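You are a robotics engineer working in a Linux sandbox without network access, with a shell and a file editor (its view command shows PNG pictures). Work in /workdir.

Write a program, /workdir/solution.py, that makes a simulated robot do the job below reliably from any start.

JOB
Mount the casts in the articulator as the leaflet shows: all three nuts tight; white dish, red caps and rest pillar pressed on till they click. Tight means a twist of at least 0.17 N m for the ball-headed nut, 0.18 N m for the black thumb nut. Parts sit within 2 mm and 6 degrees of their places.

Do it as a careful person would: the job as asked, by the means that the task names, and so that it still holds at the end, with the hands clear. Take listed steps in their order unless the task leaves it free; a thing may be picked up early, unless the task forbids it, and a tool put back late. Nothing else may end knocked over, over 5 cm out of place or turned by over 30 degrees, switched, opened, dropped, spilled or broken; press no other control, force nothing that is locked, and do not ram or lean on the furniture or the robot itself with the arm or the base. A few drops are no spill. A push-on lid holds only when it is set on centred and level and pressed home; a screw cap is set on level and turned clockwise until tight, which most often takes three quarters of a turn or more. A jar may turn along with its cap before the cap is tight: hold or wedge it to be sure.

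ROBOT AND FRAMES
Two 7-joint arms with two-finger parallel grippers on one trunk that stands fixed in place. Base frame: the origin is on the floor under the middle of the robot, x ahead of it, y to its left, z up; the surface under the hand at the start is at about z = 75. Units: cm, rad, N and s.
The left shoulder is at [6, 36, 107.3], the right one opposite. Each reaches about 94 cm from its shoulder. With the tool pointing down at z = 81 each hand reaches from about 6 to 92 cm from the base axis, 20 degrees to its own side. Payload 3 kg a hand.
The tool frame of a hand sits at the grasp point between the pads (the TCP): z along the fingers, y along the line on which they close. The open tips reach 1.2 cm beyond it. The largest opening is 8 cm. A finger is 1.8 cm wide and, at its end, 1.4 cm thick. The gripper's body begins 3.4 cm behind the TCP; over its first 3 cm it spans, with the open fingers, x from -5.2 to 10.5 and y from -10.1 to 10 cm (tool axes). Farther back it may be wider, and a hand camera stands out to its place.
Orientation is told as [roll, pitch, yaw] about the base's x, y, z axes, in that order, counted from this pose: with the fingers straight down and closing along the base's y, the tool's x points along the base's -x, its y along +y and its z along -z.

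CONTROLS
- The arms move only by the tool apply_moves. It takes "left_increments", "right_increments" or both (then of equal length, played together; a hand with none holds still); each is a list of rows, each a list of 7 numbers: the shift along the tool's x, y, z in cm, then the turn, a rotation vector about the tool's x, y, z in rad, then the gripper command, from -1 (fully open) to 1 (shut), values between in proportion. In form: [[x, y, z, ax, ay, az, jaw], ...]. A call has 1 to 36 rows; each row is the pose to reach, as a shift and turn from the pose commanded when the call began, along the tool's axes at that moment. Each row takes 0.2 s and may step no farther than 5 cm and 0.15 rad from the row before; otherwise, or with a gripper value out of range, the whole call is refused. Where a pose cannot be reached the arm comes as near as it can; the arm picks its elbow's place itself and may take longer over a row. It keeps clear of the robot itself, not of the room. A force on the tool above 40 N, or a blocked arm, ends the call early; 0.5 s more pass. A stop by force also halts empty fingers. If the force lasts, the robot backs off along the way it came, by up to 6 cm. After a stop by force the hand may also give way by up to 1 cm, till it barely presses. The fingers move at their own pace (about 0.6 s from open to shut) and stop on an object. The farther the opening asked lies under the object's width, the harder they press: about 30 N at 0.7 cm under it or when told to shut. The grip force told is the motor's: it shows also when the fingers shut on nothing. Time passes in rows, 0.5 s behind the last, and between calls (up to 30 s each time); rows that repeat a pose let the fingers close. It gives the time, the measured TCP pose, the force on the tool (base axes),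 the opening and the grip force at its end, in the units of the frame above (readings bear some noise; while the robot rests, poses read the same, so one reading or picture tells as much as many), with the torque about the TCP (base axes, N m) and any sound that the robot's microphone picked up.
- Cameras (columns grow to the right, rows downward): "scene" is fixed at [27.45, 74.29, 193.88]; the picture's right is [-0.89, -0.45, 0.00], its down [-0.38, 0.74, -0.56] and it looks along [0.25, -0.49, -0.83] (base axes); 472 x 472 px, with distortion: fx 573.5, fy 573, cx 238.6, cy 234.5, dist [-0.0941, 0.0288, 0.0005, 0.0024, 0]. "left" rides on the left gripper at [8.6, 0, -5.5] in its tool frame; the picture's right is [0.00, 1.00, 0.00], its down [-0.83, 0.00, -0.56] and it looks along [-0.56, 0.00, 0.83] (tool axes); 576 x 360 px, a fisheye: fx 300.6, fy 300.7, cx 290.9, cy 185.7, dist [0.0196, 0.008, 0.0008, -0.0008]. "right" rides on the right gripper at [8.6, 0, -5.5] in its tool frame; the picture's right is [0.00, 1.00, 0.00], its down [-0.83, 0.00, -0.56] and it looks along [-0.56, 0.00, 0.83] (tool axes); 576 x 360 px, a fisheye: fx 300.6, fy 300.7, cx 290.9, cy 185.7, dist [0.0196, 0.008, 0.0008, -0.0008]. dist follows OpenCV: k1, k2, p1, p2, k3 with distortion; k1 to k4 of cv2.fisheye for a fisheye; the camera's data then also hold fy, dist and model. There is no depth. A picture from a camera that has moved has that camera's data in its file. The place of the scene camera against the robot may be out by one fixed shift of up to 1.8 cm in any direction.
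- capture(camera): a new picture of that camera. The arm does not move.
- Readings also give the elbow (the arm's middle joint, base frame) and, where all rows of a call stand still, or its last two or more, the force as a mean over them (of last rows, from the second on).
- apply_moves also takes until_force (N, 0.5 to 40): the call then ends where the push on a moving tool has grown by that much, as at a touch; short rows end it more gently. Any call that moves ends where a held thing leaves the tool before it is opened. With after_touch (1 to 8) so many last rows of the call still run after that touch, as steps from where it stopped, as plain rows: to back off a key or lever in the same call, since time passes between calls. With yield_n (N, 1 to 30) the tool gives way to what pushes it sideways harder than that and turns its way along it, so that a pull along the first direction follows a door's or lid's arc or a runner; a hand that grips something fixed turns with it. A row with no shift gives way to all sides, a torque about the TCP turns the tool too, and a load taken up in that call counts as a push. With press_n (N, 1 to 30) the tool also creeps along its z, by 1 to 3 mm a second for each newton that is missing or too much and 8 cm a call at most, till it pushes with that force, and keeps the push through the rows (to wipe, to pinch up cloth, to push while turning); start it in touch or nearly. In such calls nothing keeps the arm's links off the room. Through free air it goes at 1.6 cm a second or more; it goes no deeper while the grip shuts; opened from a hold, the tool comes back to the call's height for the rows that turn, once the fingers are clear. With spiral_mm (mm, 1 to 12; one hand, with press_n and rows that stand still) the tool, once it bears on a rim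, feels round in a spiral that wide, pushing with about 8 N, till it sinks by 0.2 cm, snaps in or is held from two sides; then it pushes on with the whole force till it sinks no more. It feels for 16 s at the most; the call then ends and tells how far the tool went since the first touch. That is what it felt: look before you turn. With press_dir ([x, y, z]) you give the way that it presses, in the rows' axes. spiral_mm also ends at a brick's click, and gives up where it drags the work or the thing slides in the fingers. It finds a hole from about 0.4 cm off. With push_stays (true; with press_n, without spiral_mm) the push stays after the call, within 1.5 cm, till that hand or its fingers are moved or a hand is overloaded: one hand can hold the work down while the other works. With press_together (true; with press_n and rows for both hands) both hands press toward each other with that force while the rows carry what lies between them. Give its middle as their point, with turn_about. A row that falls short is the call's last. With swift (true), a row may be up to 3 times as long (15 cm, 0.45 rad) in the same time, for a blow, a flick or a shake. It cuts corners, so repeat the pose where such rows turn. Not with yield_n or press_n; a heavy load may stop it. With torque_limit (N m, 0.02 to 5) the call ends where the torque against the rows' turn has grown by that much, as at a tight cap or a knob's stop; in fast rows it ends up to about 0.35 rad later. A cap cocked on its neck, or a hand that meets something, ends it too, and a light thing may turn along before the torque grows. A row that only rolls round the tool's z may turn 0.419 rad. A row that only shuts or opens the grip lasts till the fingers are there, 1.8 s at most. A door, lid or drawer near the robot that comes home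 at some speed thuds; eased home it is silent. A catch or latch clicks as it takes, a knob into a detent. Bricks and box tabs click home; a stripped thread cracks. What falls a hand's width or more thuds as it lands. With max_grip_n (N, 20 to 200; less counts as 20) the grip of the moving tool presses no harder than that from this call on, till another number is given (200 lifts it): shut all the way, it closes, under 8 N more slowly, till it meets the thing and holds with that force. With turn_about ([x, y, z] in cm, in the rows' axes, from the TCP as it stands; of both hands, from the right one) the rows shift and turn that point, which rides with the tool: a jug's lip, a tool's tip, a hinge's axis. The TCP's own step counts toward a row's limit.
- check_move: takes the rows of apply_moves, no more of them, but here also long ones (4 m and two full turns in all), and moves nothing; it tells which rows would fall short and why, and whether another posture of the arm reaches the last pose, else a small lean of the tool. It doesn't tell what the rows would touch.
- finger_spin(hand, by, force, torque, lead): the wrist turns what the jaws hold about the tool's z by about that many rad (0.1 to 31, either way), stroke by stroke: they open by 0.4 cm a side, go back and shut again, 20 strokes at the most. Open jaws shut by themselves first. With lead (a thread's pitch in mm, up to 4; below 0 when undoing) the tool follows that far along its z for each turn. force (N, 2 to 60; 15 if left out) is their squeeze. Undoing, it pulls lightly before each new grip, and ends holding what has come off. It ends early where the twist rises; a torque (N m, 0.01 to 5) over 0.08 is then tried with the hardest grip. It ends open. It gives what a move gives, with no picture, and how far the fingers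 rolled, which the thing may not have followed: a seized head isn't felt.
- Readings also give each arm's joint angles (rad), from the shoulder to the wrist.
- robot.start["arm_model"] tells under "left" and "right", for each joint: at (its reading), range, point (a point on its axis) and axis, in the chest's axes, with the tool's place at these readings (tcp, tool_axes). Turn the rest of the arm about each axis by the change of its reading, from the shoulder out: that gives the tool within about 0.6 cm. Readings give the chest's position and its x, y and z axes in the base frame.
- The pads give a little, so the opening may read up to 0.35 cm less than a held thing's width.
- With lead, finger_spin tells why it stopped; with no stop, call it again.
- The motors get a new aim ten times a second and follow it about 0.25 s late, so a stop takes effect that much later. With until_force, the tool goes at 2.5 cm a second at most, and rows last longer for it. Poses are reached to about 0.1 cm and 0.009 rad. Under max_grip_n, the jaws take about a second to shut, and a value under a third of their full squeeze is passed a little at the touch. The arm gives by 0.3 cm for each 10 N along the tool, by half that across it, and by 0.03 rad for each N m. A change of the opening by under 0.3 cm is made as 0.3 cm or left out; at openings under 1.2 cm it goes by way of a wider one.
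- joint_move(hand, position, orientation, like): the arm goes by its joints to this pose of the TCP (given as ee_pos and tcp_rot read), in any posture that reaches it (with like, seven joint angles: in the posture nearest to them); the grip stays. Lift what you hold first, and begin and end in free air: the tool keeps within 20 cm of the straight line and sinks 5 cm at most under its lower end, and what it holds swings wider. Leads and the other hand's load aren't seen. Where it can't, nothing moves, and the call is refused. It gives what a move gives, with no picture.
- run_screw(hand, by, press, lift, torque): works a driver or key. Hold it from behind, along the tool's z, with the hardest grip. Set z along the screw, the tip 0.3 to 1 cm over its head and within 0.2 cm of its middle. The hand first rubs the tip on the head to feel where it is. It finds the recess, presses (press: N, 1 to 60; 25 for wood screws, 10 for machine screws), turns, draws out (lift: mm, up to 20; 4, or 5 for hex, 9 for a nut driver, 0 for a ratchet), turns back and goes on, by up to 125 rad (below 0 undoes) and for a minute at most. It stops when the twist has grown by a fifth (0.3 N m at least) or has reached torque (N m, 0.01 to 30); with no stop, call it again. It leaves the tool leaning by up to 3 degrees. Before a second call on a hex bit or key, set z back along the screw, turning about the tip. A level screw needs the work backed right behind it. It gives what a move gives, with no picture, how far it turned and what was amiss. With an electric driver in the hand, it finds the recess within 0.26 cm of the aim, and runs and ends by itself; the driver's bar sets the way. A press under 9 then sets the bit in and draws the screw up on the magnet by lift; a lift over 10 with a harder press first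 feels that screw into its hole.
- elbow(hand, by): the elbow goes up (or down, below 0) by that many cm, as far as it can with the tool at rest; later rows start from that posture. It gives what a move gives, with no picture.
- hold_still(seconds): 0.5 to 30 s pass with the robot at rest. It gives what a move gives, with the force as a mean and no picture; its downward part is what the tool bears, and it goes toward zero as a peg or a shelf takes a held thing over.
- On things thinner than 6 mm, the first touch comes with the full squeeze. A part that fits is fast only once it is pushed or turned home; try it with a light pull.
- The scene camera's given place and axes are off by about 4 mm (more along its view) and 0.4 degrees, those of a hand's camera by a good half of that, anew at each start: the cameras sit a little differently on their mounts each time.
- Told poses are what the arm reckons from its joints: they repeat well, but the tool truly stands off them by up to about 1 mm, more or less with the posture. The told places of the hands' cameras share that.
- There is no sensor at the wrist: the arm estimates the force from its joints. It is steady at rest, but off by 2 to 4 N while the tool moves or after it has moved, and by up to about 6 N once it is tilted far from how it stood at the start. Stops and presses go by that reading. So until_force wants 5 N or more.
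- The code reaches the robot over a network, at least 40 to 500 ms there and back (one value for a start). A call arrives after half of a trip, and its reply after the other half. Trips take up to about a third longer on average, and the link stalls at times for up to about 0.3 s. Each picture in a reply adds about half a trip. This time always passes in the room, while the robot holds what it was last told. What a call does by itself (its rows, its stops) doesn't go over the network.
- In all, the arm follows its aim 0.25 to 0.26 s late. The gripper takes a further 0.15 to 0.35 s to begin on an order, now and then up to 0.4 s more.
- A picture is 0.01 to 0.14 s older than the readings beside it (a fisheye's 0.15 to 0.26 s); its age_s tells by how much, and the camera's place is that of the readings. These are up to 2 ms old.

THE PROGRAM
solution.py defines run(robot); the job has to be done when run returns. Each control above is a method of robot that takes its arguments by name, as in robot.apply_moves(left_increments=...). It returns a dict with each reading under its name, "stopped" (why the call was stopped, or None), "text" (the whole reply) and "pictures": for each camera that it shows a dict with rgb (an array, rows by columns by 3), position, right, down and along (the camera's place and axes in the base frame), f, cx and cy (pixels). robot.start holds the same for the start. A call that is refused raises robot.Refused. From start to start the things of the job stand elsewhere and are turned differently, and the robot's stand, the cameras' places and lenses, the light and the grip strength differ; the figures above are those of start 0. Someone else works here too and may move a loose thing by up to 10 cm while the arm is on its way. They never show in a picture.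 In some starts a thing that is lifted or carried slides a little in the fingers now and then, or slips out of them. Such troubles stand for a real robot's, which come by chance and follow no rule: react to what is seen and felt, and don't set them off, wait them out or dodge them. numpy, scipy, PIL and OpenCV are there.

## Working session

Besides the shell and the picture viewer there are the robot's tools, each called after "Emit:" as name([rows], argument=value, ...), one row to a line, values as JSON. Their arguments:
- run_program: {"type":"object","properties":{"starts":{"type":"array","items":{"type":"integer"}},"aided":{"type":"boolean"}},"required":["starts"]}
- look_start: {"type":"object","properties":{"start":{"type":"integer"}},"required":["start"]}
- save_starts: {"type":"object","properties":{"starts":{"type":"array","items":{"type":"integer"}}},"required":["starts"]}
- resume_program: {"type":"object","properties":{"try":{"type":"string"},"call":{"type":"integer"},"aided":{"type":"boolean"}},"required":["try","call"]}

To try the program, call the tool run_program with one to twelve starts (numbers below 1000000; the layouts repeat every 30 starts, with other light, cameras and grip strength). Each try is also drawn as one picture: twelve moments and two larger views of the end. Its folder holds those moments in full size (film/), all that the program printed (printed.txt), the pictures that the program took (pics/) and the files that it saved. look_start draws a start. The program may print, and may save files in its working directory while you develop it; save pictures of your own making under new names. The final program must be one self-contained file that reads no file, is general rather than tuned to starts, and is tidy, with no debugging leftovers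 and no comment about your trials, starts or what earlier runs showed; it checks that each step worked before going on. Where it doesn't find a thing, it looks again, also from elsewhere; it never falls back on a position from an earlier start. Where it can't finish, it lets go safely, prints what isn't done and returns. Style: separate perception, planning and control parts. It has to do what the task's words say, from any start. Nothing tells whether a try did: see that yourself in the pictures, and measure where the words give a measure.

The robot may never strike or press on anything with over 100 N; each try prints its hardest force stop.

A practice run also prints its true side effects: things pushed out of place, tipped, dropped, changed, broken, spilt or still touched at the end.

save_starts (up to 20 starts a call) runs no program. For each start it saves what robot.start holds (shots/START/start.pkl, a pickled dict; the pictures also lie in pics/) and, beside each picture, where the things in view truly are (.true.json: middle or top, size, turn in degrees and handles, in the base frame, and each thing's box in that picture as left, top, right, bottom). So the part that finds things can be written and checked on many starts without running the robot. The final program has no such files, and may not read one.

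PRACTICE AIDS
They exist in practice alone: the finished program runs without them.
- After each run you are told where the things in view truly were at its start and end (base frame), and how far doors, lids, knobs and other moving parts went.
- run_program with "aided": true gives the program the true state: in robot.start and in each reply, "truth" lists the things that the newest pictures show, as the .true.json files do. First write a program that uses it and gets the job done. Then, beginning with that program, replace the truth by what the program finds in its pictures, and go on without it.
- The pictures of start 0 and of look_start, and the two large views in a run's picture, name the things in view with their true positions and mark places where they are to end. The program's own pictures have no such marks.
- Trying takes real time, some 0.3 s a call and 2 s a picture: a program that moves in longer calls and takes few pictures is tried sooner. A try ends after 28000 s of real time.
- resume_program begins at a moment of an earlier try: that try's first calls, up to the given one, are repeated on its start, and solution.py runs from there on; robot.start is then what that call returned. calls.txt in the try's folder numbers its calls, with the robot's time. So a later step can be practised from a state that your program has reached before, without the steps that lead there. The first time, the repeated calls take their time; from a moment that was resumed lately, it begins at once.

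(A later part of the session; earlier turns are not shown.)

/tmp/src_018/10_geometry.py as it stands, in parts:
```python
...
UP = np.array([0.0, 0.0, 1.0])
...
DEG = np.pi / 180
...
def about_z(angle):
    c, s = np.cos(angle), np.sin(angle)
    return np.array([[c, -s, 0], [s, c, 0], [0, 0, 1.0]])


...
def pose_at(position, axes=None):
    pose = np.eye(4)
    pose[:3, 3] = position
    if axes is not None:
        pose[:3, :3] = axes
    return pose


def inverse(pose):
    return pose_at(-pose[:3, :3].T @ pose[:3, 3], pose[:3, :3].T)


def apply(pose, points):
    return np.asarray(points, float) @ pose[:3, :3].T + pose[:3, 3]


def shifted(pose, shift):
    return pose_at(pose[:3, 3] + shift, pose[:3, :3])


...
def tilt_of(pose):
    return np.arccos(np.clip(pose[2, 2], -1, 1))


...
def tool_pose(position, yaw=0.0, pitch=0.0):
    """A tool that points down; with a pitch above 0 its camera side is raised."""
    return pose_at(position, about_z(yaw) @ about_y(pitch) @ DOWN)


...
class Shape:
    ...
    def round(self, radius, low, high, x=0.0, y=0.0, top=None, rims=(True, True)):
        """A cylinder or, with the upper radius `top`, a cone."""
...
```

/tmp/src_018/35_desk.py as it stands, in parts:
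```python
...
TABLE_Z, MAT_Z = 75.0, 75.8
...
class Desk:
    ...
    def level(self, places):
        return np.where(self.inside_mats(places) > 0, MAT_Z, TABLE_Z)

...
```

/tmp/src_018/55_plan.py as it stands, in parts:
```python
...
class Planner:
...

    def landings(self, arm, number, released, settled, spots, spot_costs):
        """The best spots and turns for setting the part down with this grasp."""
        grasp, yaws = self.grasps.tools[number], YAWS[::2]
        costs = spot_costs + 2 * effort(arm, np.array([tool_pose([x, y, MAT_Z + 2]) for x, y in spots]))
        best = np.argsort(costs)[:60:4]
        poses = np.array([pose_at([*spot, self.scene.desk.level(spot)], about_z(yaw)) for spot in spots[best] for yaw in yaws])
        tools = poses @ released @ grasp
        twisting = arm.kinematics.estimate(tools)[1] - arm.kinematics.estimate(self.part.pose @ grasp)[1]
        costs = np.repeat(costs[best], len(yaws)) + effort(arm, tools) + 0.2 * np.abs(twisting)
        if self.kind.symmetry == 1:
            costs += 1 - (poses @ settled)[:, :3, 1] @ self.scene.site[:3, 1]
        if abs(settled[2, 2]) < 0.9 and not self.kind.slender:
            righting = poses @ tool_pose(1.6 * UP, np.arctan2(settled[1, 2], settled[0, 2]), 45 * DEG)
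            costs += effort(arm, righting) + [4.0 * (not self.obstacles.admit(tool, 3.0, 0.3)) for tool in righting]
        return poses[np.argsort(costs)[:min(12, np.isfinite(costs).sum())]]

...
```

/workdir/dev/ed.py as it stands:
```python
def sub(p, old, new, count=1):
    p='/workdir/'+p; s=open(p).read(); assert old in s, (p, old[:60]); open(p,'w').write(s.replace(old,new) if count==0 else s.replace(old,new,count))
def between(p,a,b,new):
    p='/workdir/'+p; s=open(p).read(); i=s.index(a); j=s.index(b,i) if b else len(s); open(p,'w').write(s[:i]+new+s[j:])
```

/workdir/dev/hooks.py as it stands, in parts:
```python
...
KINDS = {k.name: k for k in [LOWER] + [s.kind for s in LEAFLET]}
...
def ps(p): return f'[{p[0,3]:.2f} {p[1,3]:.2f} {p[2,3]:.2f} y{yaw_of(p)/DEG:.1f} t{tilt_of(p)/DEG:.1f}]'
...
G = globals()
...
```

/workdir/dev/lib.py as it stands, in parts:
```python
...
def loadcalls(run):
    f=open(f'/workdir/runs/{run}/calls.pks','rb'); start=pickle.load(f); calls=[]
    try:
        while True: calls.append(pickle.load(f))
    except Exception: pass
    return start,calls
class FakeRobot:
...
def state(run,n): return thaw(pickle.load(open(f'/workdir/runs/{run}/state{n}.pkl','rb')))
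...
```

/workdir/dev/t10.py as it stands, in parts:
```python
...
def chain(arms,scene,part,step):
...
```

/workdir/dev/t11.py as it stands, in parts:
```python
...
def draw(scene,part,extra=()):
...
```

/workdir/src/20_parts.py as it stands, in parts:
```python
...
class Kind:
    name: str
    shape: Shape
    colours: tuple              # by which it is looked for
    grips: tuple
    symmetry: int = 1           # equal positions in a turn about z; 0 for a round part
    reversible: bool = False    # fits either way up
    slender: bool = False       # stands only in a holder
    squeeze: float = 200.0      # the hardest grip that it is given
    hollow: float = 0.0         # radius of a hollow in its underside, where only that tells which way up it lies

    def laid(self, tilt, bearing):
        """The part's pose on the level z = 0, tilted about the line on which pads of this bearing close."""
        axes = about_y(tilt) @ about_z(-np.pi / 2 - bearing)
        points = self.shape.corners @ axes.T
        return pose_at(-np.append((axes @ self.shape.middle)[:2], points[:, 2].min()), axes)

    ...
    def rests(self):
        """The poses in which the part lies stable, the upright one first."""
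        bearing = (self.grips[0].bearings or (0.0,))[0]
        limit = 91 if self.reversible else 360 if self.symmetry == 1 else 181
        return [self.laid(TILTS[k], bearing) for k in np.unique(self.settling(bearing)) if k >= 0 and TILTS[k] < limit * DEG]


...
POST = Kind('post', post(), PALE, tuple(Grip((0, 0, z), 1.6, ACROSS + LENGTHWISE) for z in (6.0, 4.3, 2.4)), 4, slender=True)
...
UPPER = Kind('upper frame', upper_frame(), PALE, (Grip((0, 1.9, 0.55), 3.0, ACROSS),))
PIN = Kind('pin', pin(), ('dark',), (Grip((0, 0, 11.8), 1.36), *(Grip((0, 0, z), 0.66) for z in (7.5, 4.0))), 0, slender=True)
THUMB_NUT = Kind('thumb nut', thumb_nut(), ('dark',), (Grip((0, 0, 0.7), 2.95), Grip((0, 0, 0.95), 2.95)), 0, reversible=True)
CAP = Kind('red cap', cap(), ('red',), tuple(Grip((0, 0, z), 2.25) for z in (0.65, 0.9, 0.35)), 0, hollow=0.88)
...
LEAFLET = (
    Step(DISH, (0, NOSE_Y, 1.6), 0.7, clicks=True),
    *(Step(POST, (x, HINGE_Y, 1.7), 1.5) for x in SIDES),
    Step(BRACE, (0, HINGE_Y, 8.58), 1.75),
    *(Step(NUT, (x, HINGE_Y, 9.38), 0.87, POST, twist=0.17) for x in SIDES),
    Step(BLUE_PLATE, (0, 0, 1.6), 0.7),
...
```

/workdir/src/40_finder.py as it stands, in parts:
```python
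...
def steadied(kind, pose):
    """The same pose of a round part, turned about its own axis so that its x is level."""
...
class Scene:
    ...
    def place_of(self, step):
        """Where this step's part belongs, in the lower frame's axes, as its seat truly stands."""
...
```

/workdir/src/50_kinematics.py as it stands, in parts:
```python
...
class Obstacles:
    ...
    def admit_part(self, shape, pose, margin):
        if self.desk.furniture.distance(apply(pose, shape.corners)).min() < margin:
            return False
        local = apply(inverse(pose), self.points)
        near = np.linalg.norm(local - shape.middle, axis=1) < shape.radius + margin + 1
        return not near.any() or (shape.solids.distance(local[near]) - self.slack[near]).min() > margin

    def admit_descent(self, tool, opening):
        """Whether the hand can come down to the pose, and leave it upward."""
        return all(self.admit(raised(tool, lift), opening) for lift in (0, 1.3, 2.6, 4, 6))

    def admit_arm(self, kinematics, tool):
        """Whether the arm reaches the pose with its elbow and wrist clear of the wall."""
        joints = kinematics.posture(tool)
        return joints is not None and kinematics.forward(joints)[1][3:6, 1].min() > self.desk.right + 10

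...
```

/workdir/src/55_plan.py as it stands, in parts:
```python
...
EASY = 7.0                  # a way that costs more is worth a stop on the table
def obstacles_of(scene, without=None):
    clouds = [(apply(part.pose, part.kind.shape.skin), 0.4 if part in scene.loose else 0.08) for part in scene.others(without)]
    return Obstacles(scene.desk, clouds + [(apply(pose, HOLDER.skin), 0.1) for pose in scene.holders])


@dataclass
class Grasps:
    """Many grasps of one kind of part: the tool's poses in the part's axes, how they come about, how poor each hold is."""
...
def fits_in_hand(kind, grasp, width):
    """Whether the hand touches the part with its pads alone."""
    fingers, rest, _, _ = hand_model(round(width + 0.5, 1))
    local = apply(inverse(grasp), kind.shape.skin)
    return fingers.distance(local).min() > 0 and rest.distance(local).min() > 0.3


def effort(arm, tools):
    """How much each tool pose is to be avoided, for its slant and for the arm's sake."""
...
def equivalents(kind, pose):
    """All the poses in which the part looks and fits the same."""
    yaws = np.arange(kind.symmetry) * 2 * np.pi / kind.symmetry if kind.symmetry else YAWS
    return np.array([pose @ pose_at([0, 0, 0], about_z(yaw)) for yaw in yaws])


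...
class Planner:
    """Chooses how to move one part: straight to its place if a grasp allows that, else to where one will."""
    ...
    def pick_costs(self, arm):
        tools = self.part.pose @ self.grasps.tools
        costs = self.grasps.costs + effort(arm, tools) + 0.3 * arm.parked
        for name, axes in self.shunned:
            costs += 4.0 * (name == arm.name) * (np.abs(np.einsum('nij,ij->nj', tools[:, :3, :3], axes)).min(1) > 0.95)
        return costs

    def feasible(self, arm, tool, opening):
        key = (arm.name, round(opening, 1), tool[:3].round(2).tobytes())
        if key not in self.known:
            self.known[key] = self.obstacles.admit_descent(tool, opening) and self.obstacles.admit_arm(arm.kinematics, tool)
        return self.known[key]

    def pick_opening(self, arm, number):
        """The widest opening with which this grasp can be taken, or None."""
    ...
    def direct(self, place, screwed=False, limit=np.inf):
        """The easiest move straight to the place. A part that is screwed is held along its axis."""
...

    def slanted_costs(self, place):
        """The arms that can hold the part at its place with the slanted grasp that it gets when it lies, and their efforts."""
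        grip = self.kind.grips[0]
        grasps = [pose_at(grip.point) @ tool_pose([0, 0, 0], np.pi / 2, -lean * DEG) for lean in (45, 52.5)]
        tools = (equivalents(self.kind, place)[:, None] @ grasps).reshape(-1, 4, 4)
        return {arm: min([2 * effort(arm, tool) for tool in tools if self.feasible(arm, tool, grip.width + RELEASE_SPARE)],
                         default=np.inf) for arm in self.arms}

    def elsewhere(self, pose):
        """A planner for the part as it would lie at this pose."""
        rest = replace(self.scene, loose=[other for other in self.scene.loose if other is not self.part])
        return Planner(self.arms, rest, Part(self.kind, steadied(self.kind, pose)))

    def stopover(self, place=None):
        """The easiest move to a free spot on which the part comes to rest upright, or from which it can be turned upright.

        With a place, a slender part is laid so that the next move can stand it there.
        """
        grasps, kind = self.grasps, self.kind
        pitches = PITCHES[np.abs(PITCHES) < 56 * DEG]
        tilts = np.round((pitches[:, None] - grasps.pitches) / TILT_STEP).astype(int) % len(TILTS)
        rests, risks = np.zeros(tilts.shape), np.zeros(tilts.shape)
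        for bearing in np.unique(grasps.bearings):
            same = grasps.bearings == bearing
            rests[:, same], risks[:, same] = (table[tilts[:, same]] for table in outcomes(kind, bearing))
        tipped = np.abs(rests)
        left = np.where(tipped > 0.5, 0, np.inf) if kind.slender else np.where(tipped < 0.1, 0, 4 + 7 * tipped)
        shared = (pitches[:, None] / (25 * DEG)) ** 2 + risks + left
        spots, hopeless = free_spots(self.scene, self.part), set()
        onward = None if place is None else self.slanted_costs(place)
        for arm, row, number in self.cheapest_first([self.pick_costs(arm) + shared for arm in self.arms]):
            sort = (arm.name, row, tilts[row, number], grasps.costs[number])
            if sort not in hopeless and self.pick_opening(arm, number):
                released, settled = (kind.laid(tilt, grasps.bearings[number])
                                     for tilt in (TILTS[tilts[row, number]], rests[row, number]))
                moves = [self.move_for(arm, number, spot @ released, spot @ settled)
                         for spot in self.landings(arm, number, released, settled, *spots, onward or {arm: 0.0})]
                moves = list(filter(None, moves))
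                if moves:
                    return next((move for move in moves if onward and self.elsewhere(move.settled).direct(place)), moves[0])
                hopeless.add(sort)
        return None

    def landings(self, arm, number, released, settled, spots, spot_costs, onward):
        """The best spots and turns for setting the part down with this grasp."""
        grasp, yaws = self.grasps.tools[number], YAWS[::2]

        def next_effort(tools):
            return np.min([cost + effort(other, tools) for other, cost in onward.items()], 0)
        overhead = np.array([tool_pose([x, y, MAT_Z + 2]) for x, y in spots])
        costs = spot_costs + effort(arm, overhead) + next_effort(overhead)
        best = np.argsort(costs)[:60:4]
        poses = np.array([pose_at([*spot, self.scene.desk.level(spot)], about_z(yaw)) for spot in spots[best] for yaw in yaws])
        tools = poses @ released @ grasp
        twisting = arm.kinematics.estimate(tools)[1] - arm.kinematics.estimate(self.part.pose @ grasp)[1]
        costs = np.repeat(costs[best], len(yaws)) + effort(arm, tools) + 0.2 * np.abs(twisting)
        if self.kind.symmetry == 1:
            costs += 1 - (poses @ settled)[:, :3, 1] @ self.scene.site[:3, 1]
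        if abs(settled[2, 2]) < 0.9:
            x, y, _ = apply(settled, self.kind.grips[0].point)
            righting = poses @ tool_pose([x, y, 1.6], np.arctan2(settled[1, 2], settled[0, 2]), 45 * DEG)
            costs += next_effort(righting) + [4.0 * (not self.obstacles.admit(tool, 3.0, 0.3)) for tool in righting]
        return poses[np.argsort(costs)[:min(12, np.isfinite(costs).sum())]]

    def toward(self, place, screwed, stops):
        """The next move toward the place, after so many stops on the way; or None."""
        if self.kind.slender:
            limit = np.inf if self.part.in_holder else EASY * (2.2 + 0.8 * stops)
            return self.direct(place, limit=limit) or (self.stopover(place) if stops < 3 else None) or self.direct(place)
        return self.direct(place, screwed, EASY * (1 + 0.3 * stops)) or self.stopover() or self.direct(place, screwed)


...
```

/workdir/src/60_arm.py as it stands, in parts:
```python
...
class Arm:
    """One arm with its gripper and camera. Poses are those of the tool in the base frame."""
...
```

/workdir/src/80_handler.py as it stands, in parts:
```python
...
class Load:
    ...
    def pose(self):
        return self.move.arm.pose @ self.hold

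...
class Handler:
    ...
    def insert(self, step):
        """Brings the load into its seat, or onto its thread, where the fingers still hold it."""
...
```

```bash
cd /workdir/dev; cat > t12.py <<'E'
from t11 import *
run,n,kind='018_start45',2,POST
st,_=loadcalls(run); arms=[Arm(FakeRobot(st),h) for h in('left','right')]
scene=state(run,n); part=[p for p in scene.loose if p.kind is kind][0]; step=LEAFLET[n]; goal=scene.frame.pose@scene.place_of(step)
part.pose=steadied(kind,pose_at([64,12,75],about_z(347*DEG))@kind.rests[1])
pl=Planner(arms,scene,part); print({a.name:round(c,1) for a,c in pl.slanted_costs(goal).items()}); m=pl.stopover(goal); part.pose=m.settled
pl=Planner(arms,scene,part); G=pl.grasps; print(ps(part.pose),'axis',part.pose[:3,2].round(2))
arm=arms[0]; c=pl.pick_costs(arm); ks=np.flatnonzero((G.tools[:,2,2]<-.55)&np.isfinite(c))
for k in sorted(ks,key=lambda k:c[k])[:30]:
    t=part.pose@G.tools[k]
    if G.tools[k][2,3]>5.2: print(round(c[k],1),round(G.pitches[k]/DEG),G.tools[k][:3,3].round(1),'pick',pl.pick_opening(arm,k),pl.obstacles.admit_descent(t,2.3),pl.obstacles.admit_arm(arm.kinematics,t),fits_in_hand(kind,G.tools[k],1.6),'target',[(round(float(effort(arm,g@G.tools[k])),1),pl.feasible(arm,g@G.tools[k],2.5)) for g in equivalents(kind,goal)])
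cv2.imwrite('/workdir/view/a.png',cv2.resize(draw(scene,part),None,fx=.8,fy=.8,interpolation=cv2.INTER_AREA))
E
python3 t12.py
```

```text
{'left': np.float64(13.3), 'right': inf}Traceback (most recent call last):
  File "/workdir/dev/t12.py", line 6, in <module>
    pl=Planner(arms,scene,part); print({a.name:round(c,1) for a,c in pl.slanted_costs(goal).items()}); m=pl.stopover(goal); part.pose=m.settled
                                                                                                                                      ^^^^^^^^^
AttributeError: 'NoneType' object has no attribute 'settled'
```

View /workdir/view/a.png

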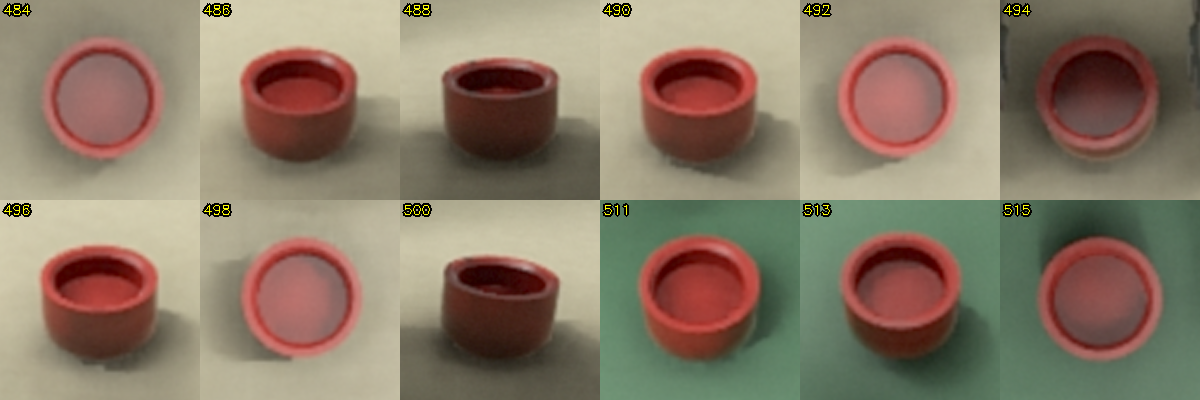

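```bash
cd /workdir/dev; sed -i 's/pose_at(\[64,12,75\],about_z(347\*DEG))/pose_at([61,44,75.8],about_z(180*DEG))/' t12.py; python3 t12.py
```

```text
{'left': np.float64(13.3), 'right': inf}
[67.10 42.88 75.80 y30.0 t90.0] axis [-0.5   0.87  0.  ]
3.3 -52 [-0.  -0.7  6.6] pick None False True True target [(11.8, False), (inf, False), (inf, False), (4.5, False)]
4.3 -52 [-0.  -0.7  6.2] pick None False True True target [(12.0, False), (inf, False), (inf, False), (4.6, False)]
5.2 -45 [-0.  -0.7  6.3] pick None False True True target [(6.7, False), (inf, False), (inf, False), (3.2, False)]
5.3 -52 [-0.  -1.   6.2] pick 3.4000000000000004 True True True target [(12.1, False), (inf, False), (inf, False), (4.6, False)]
6.2 -45 [-0.  -1.   6.3] pick 3.4000000000000004 True True True target [(6.8, False), (inf, False), (inf, False), (3.2, False)]
7.3 -38 [-0.  -1.   6.4] pick None False True True target [(3.3, np.True_), (inf, False), (inf, False), (2.3, False)]
```

```bash
cd /workdir; cat > /tmp/e4.py <<'E'
import sys; sys.path.insert(0,'/workdir/dev')
from ed import *
N='src/55_plan.py'
between(N,"    def slanted_costs(self","    def elsewhere(self","")
sub(N,'''        With a place, a slender part is laid so that the next move can stand it there.
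''','''        Given a place, it prefers a spot from which one move will take the part there.
''')
sub(N,'''        left = np.where(tipped > 0.5, 0, np.inf) if kind.slender else np.where(tipped < 0.1, 0, 4 + 7 * tipped)
        shared = (pitches[:, None] / (25 * DEG)) ** 2 + risks + left
''','''        shared = (pitches[:, None] / (25 * DEG)) ** 2 + risks + np.where(tipped < 0.1, 0, 4 + 7 * tipped)
''')
sub(N,"        onward = None if place is None else self.slanted_costs(place)\n","")
sub(N,'''                         for spot in self.landings(arm, number, released, settled, *spots, onward or {arm: 0.0})]
                moves = list(filter(None, moves))
                if moves:
                    return next((move for move in moves if onward and self.elsewhere(move.settled).direct(place)), moves[0])
''','''                         for spot in self.landings(arm, number, released, settled, *spots)]
                moves = list(filter(None, moves))
                if moves:
                    return next((move for move in moves if place is None or self.elsewhere(move.settled).direct(place)), moves[0])
''')
sub(N,"def landings(self, arm, number, released, settled, spots, spot_costs, onward):","def landings(self, arm, number, released, settled, spots, spot_costs):")
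sub(N,'''
        def next_effort(tools):
            return np.min([cost + effort(other, tools) for other, cost in onward.items()], 0)
        overhead = np.array([tool_pose([x, y, MAT_Z + 2]) for x, y in spots])
        costs = spot_costs + effort(arm, overhead) + next_effort(overhead)
''','''        costs = spot_costs + 2 * effort(arm, np.array([tool_pose([x, y, MAT_Z + 2]) for x, y in spots]))
''')
sub(N,"costs += next_effort(righting) + [","costs += effort(arm, righting) + [")
between(N,"        if self.kind.slender:\n            limit","@dataclass\nclass Shove",'''        if self.part.in_holder or (stops and not self.kind.stands):
            limit = np.inf
        else:
            limit = EASY * (1 + 0.3 * stops if self.kind.stands else 2.2)
        return (self.direct(place, screwed, limit) or self.stopover(None if self.kind.stands else place)
                or self.direct(place, screwed))


''')
P='src/20_parts.py'
sub(P,"    slender: bool = False       # stands only in a holder\n","    slender: bool = False       # comes in a holder\n    stands: bool = True         # whether it can be left upright on the desk\n")
sub(P,"for z in (7.5, 4.0))), 0, slender=True)","for z in (7.5, 4.0))), 0,\n           slender=True, stands=False)")
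E
python3 /tmp/e4.py; cd dev; python3 t10.py 2>&1 | cut -c1-170
```

```text
018_start45 post [71. -7.] 210 d11 shove r [ 0. -5.] lean 0 | r 0/-0 z6.0 t90@57,-33 | r 38/-52 z6.2 t0@57,-37 | r 0/0 z6.3 2s
018_start45 post [68. 19.] 10 d21 l 8/8 z1.8 t90@63,43 | l 45/-45 z6.3 t0@65,47 | l 0/0 z6.3 0s
018_start45 post [64. 12.] 347 d13 l 0/0 z4.3 t90@61,44 | l 45/-45 z6.3 t0@63,48 | l 0/0 z6.3 0s
018_start45 post [62.  7.] 303 d8 l -8/-8 z4.2 t90@67,50 | l 38/-52 z6.2 t0@69,47 | l 0/0 z6.3 0s
018_start45 post [71. 31.] 170 d33 l 0/-0 z2.4 t90@76,41 | l 45/-45 z6.3 t0@74,45 | l 0/0 z6.3 0s
018_start45 post [64. 13.] 292 d14 l 0/0 z2.4 t90@67,50 | l 38/-52 z6.2 t0@69,47 | l 0/0 z6.3 0s
018_start42 post [62. 31.] 252 d28 l 45/-45 z6.3 t0@45,30 | l 0/-0 z6.3 0s
018_start42 post [69. 13.] 162 d12 l 0/-0 z4.3 t90@46,-23 | r 45/-45 z6.3 t0@48,-21 | r 0/-0 z6.3 0s
018_start42 post [60. 22.] 113 d18 l 38/-52 z6.2 t0@45,30 | l 0/-0 z6.3 0s
018_start42 post [58. 11.] 181 d8 r 0/0 z6.0 t90@50,-25 | r 45/-45 z6.3 t0@48,-21 | r 0/-0 z6.3 0s
018_start42 post [60. 11.] 54 d7 r 0/0 z4.3 t90@44,-23 | r 38/-52 z6.2 t0@48,-21 | r 0/-0 z6.3 0s
018_start42 post [58. 12.] 304 d8 l 0/0 z6.0 t90@52,-18 | l 45/-45 z6.3 t0@48,-20 | l 0/-0 z6.3 0s
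018_start42 pin [ 56. -15.] 188 d19 l 35/-53 z12.4 0s
018_start42 pin [ 66. -15.] 357 d19 r -2/0 z11.8 t88@43,-21 | r 50/-37 z12.2 1s
018_start42 pin [ 64. -18.] 103 d22 r -2/0 z11.8 t88@52,-27 | r 50/-37 z12.2 1s
018_start42 pin [ 76. -14.] 291 d24 r 35/-52 z12.4 0s
018_start42 pin [ 53. -15.] 203 d20 l 50/-38 z12.2 0s
018_start42 pin [ 66. -19.] 264 d24 r -35/53 z12.0 0s
018_start60 pin [ 71. -13.] 27 d16 r -2/0 z4.0 t88@76,-33 | r 35/-53 z12.4 1s
018_start60 pin [ 77. -27.] 57 d32 r -10/-8 z11.7 t88@76,-33 | r 35/-53 z12.4 1s
018_start60 pin [ 75. -22.] 69 d26 r -2/0 z11.8 t88@76,-33 | r 35/-53 z12.4 1s
018_start60 pin [ 66. -15.] 288 d17 r 50/-38 z12.2 0s
018_start60 pin [ 71. -22.] 95 d24 r -2/0 z11.8 t88@76,-33 | r 35/-53 z12.4 1s
018_start60 pin [ 69. -12.] 219 d14 r 2/-0 z11.8 t88@76,-33 | r 35/-53 z12.4 1s
```

```bash
cd /workdir/dev; cat > t13.py <<'E'
from t10 import *
import warnings; warnings.simplefilter('ignore')
rng=np.random.default_rng(int(sys.argv[1])); tot=0
for k in KINDS.values():
    if sys.argv[1]=='0': print(k.name,[round(tilt_of(r)/DEG) for r in k.rests],end='; ')
for run in sys.argv[2:]:
    st,_=loadcalls(run); arms=[Arm(FakeRobot(st),h) for h in('left','right')]
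    for n,step in enumerate(LEAFLET):
        kind=step.kind
        for trial in range(4):
            scene=state(run,n); part=[p for p in scene.loose if p.kind is kind][0]; obs=obstacles_of(scene,part); home=part.middle
            r=rng.integers(len(kind.rests)) if kind.shape.radius<2.6 else 1 if kind.slender else 0
            while True:
                place=home+rng.uniform(0,1)**.6*(scene.frame.middle-home)+rng.normal(0,3,3); yaw=rng.uniform(0,6.3)
                part.pose=steadied(kind,pose_at([*place[:2],scene.desk.level(place)],about_z(yaw))@kind.rests[r])
                if obs.admit_part(kind.shape,shifted(part.pose,.1*UP),0.0): break
            t=tilt_of(part.pose); c=chain(arms,scene,part,step); tot+=1
            if 'NONE' in c or c.count('|')>3 or 'NOVIEW' in c: print(run[4:],kind.name,f't{t/DEG:.0f}',place[:2].round(),apply(inverse(scene.frame.pose),place)[:2].round(),c[:150])
print(tot)
E
(python3 t13.py 0 018_start42 018_start60 > /tmp/a.txt 2>&1 &); python3 t13.py 1 018_start65 017_start1 > /tmp/b.txt 2>&1; sleep 20; cat /tmp/a.txt /tmp/b.txt
```

```text
lower frame [0, 175]; white dish [0, 90, 180]; post [0, 90]; brace [0]; ball-headed nut [0, 90, 115]; blue plate [0, 90, 180]; yellow cast [0, 90, 180, 118]; wax bite [0, 90, 180, 90]; blue cast [0, 90, 62]; orange plate [0, 142]; upper frame [0, 178]; pin [0, 88]; thumb nut [0, 90]; red cap [0, 90, 180]; rest pillar [0, 90, 180]; start42 post t90 [59. 16.] [-12.   2.] l 0/0 z6.0 t90@41,32 | l 0/0 z6.0 t90@41,32 | l 0/0 z6.0 t90@41,32 | l 0/0 z6.0 t90@41,32 | l 0/0 z6.0 t90@41,32 | l 0/0 z6.0 t90@41,32 | l 0/0 z6.0 t
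start42 post t90 [64. 22.] [-16.   8.] l 0/-0 z1.9 t90@45,25 | l 0/-0 z6.0 t90@45,25 | l 0/-0 z6.0 t90@45,25 | l 0/-0 z6.0 t90@45,25 | l 0/-0 z6.0 t90@45,25 | l 0/-0 z6.0 t90@45,25 | l 0/-0
start42 post t90 [61. 24.] [-19.   6.] l 0/0 z4.3 t90@41,32 | l 0/0 z6.0 t90@41,32 | l 0/0 z6.0 t90@41,32 | l 0/0 z6.0 t90@41,32 | l 0/0 z6.0 t90@41,32 | l 0/0 z6.0 t90@41,32 | l 0/0 z6.0 t
start42 brace t0 [62. 19.] [-14.   6.] NONE 2s
start42 brace t0 [57. -1.] [ 4. -5.] NONE 3s
start42 thumb nut t0 [59.  3.] [ 1. -1.] NONE 14s
start42 rest pillar t90 [48. -2.] [  4. -13.] shove r [ 4. -2.] lean 0 | l 23/22 z1.8 t90@48,-14 | l 0/-0 z2.9 t90@48,-14 | l 0/-0 z2.9 t90@48,-14 | l 0/-0 z2.9 t90@48,-14 | l 0/-0 z2.9 t90@48,-14
start60 white dish t180 [ 55. -15.] [15. -8.] l -30/52 z-0.3 t90@70,20 | l 0/-0 z0.8 t90@70,20 | l 0/-0 z0.8 t90@70,20 | l 0/-0 z0.8 t90@70,20 | l 0/-0 z0.8 t90@70,20 | l 0/-0 z0.8 t90@70,20 | l 0
start60 white dish t180 [ 57. -19.] [19. -6.] l -30/52 z-0.3 t90@70,20 | l 0/-0 z0.8 t90@70,20 | l 0/-0 z0.8 t90@70,20 | l 0/-0 z0.8 t90@70,20 | l 0/-0 z0.8 t90@70,20 | l 0/-0 z0.8 t90@70,20 | l 0
start60 post t90 [65. 10.] [-9.  3.] r -8/-8 z4.2 t90@56,-44 | r 0/0 z6.0 t90@56,-44 | r 0/0 z6.0 t90@56,-44 | r 0/0 z6.0 t90@56,-44 | r 0/0 z6.0 t90@56,-44 | r 0/0 z6.0 t90@56,-44 | r 0/
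start60 post t90 [70. 12.] [-11.   9.] l 0/0 z6.0 t90@70,57 | l 0/0 z6.0 t90@70,57 | l 0/0 z6.0 t90@70,57 | l 0/0 z6.0 t90@70,57 | l 0/0 z6.0 t90@70,57 | l 0/0 z6.0 t90@70,57 | l 0/0 z6.0 t
start60 post t90 [68. 15.] [-13.   7.] NONE 1s
start60 brace t0 [67. 14.] [-13.   6.] NONE 1s
start60 ball-headed nut t0 [63.  6.] [-5.  1.] NONE 15s
start60 red cap t0 [61. -4.] [ 5. -1.] NONE 14s
start60 rest pillar t180 [ 56. -20.] [20. -8.] l 52/-30 z2.3 t90@67,24 | l 0/0 z2.9 t90@67,24 | l 0/0 z2.9 t90@67,24 | l 0/0 z2.9 t90@67,24 | l 0/0 z2.9 t90@67,24 | l 0/0 z2.9 t90@67,24 | l 0/0 z2.
136
start65 post t90 [59. 11.] [-10.   0.] r 8/8 z4.2 t90@51,-28 | r 8/8 z4.2 t90@51,-28 | r 8/8 z4.2 t90@51,-28 | r 8/8 z4.2 t90@51,-28 | r 8/8 z4.2 t90@51,-28 | r 8/8 z4.2 t90@51,-28 | r 8/8 
start65 brace t0 [53.  7.] [-5. -5.] NONE 6s
start65 ball-headed nut t115 [ 68. -42.] [39. 22.] r -18/8 z0.4 t90@53,-31 | r 0/-0 z0.6 t90@53,-31 | r 0/-0 z0.6 t90@53,-31 | r 0/-0 z0.6 t90@53,-31 | r 0/-0 z0.6 t90@53,-31 | r 0/-0 z0.6 t90@53,-31 |
start65 ball-headed nut t90 [ 59. -14.] [14.  6.] r 0/-0 z0.6 t90@53,-32 | r 0/0 z0.6 t90@53,-32 | r 0/0 z0.6 t90@53,-32 | r 0/0 z0.6 t90@53,-32 | r 0/0 z0.6 t90@53,-32 | r 0/0 z0.6 t90@53,-32 | r 0/0
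start65 ball-headed nut t115 [ 64. -13.] [12. 10.] r 10/-15 z0.5 t90@51,18 | l 0/-0 z0.6 t90@49,17 | r 0/0 z0.6 t90@51,18 | l 0/-0 z0.6 t90@49,17 | r 0/0 z0.6 t90@51,18 | l 0/-0 z0.6 t90@49,17 | r 0/0 
start65 red cap t0 [51. -3.] [ 5. -4.] NONE 23s
start1 post t90 [64. -3.] [-7. 13.] NONE 1s
start1 post t90 [49.  6.] [-18.  -1.] r 0/0 z6.0 t90@33,5 | r 0/-0 z6.0 t90@33,5 | r 0/0 z6.0 t90@33,5 | r 0/-0 z6.0 t90@33,5 | r 0/0 z6.0 t90@33,5 | r 0/-0 z6.0 t90@33,5 | r 0/0 z6.0 t90@
start1 post t90 [50.  7.] [-19.   1.] r 0/0 z2.4 t90@38,1 | r 0/0 z6.0 t90@38,1 | r 0/0 z6.0 t90@38,1 | r 0/0 z6.0 t90@38,1 | r 0/0 z6.0 t90@38,1 | r 0/0 z6.0 t90@38,1 | r 0/0 z6.0 t90@38,
start1 ball-headed nut t90 [50. -8.] [-4. -2.] NONE 8s
start1 ball-headed nut t115 [ 53. -17.] [ 5. -0.] r 35/30 z0.0 t115@40,1 | r 10/-15 z0.4 t90@40,1 | r 0/0 z0.6 t90@40,1 | r 0/0 z0.6 t90@40,1 | r 0/0 z0.6 t90@40,1 | r 0/0 z0.6 t90@40,1 | r 0/0 z0.6 t
start1 pin t88 [ 58. -21.] [10.  4.] NONE 9s
136
```

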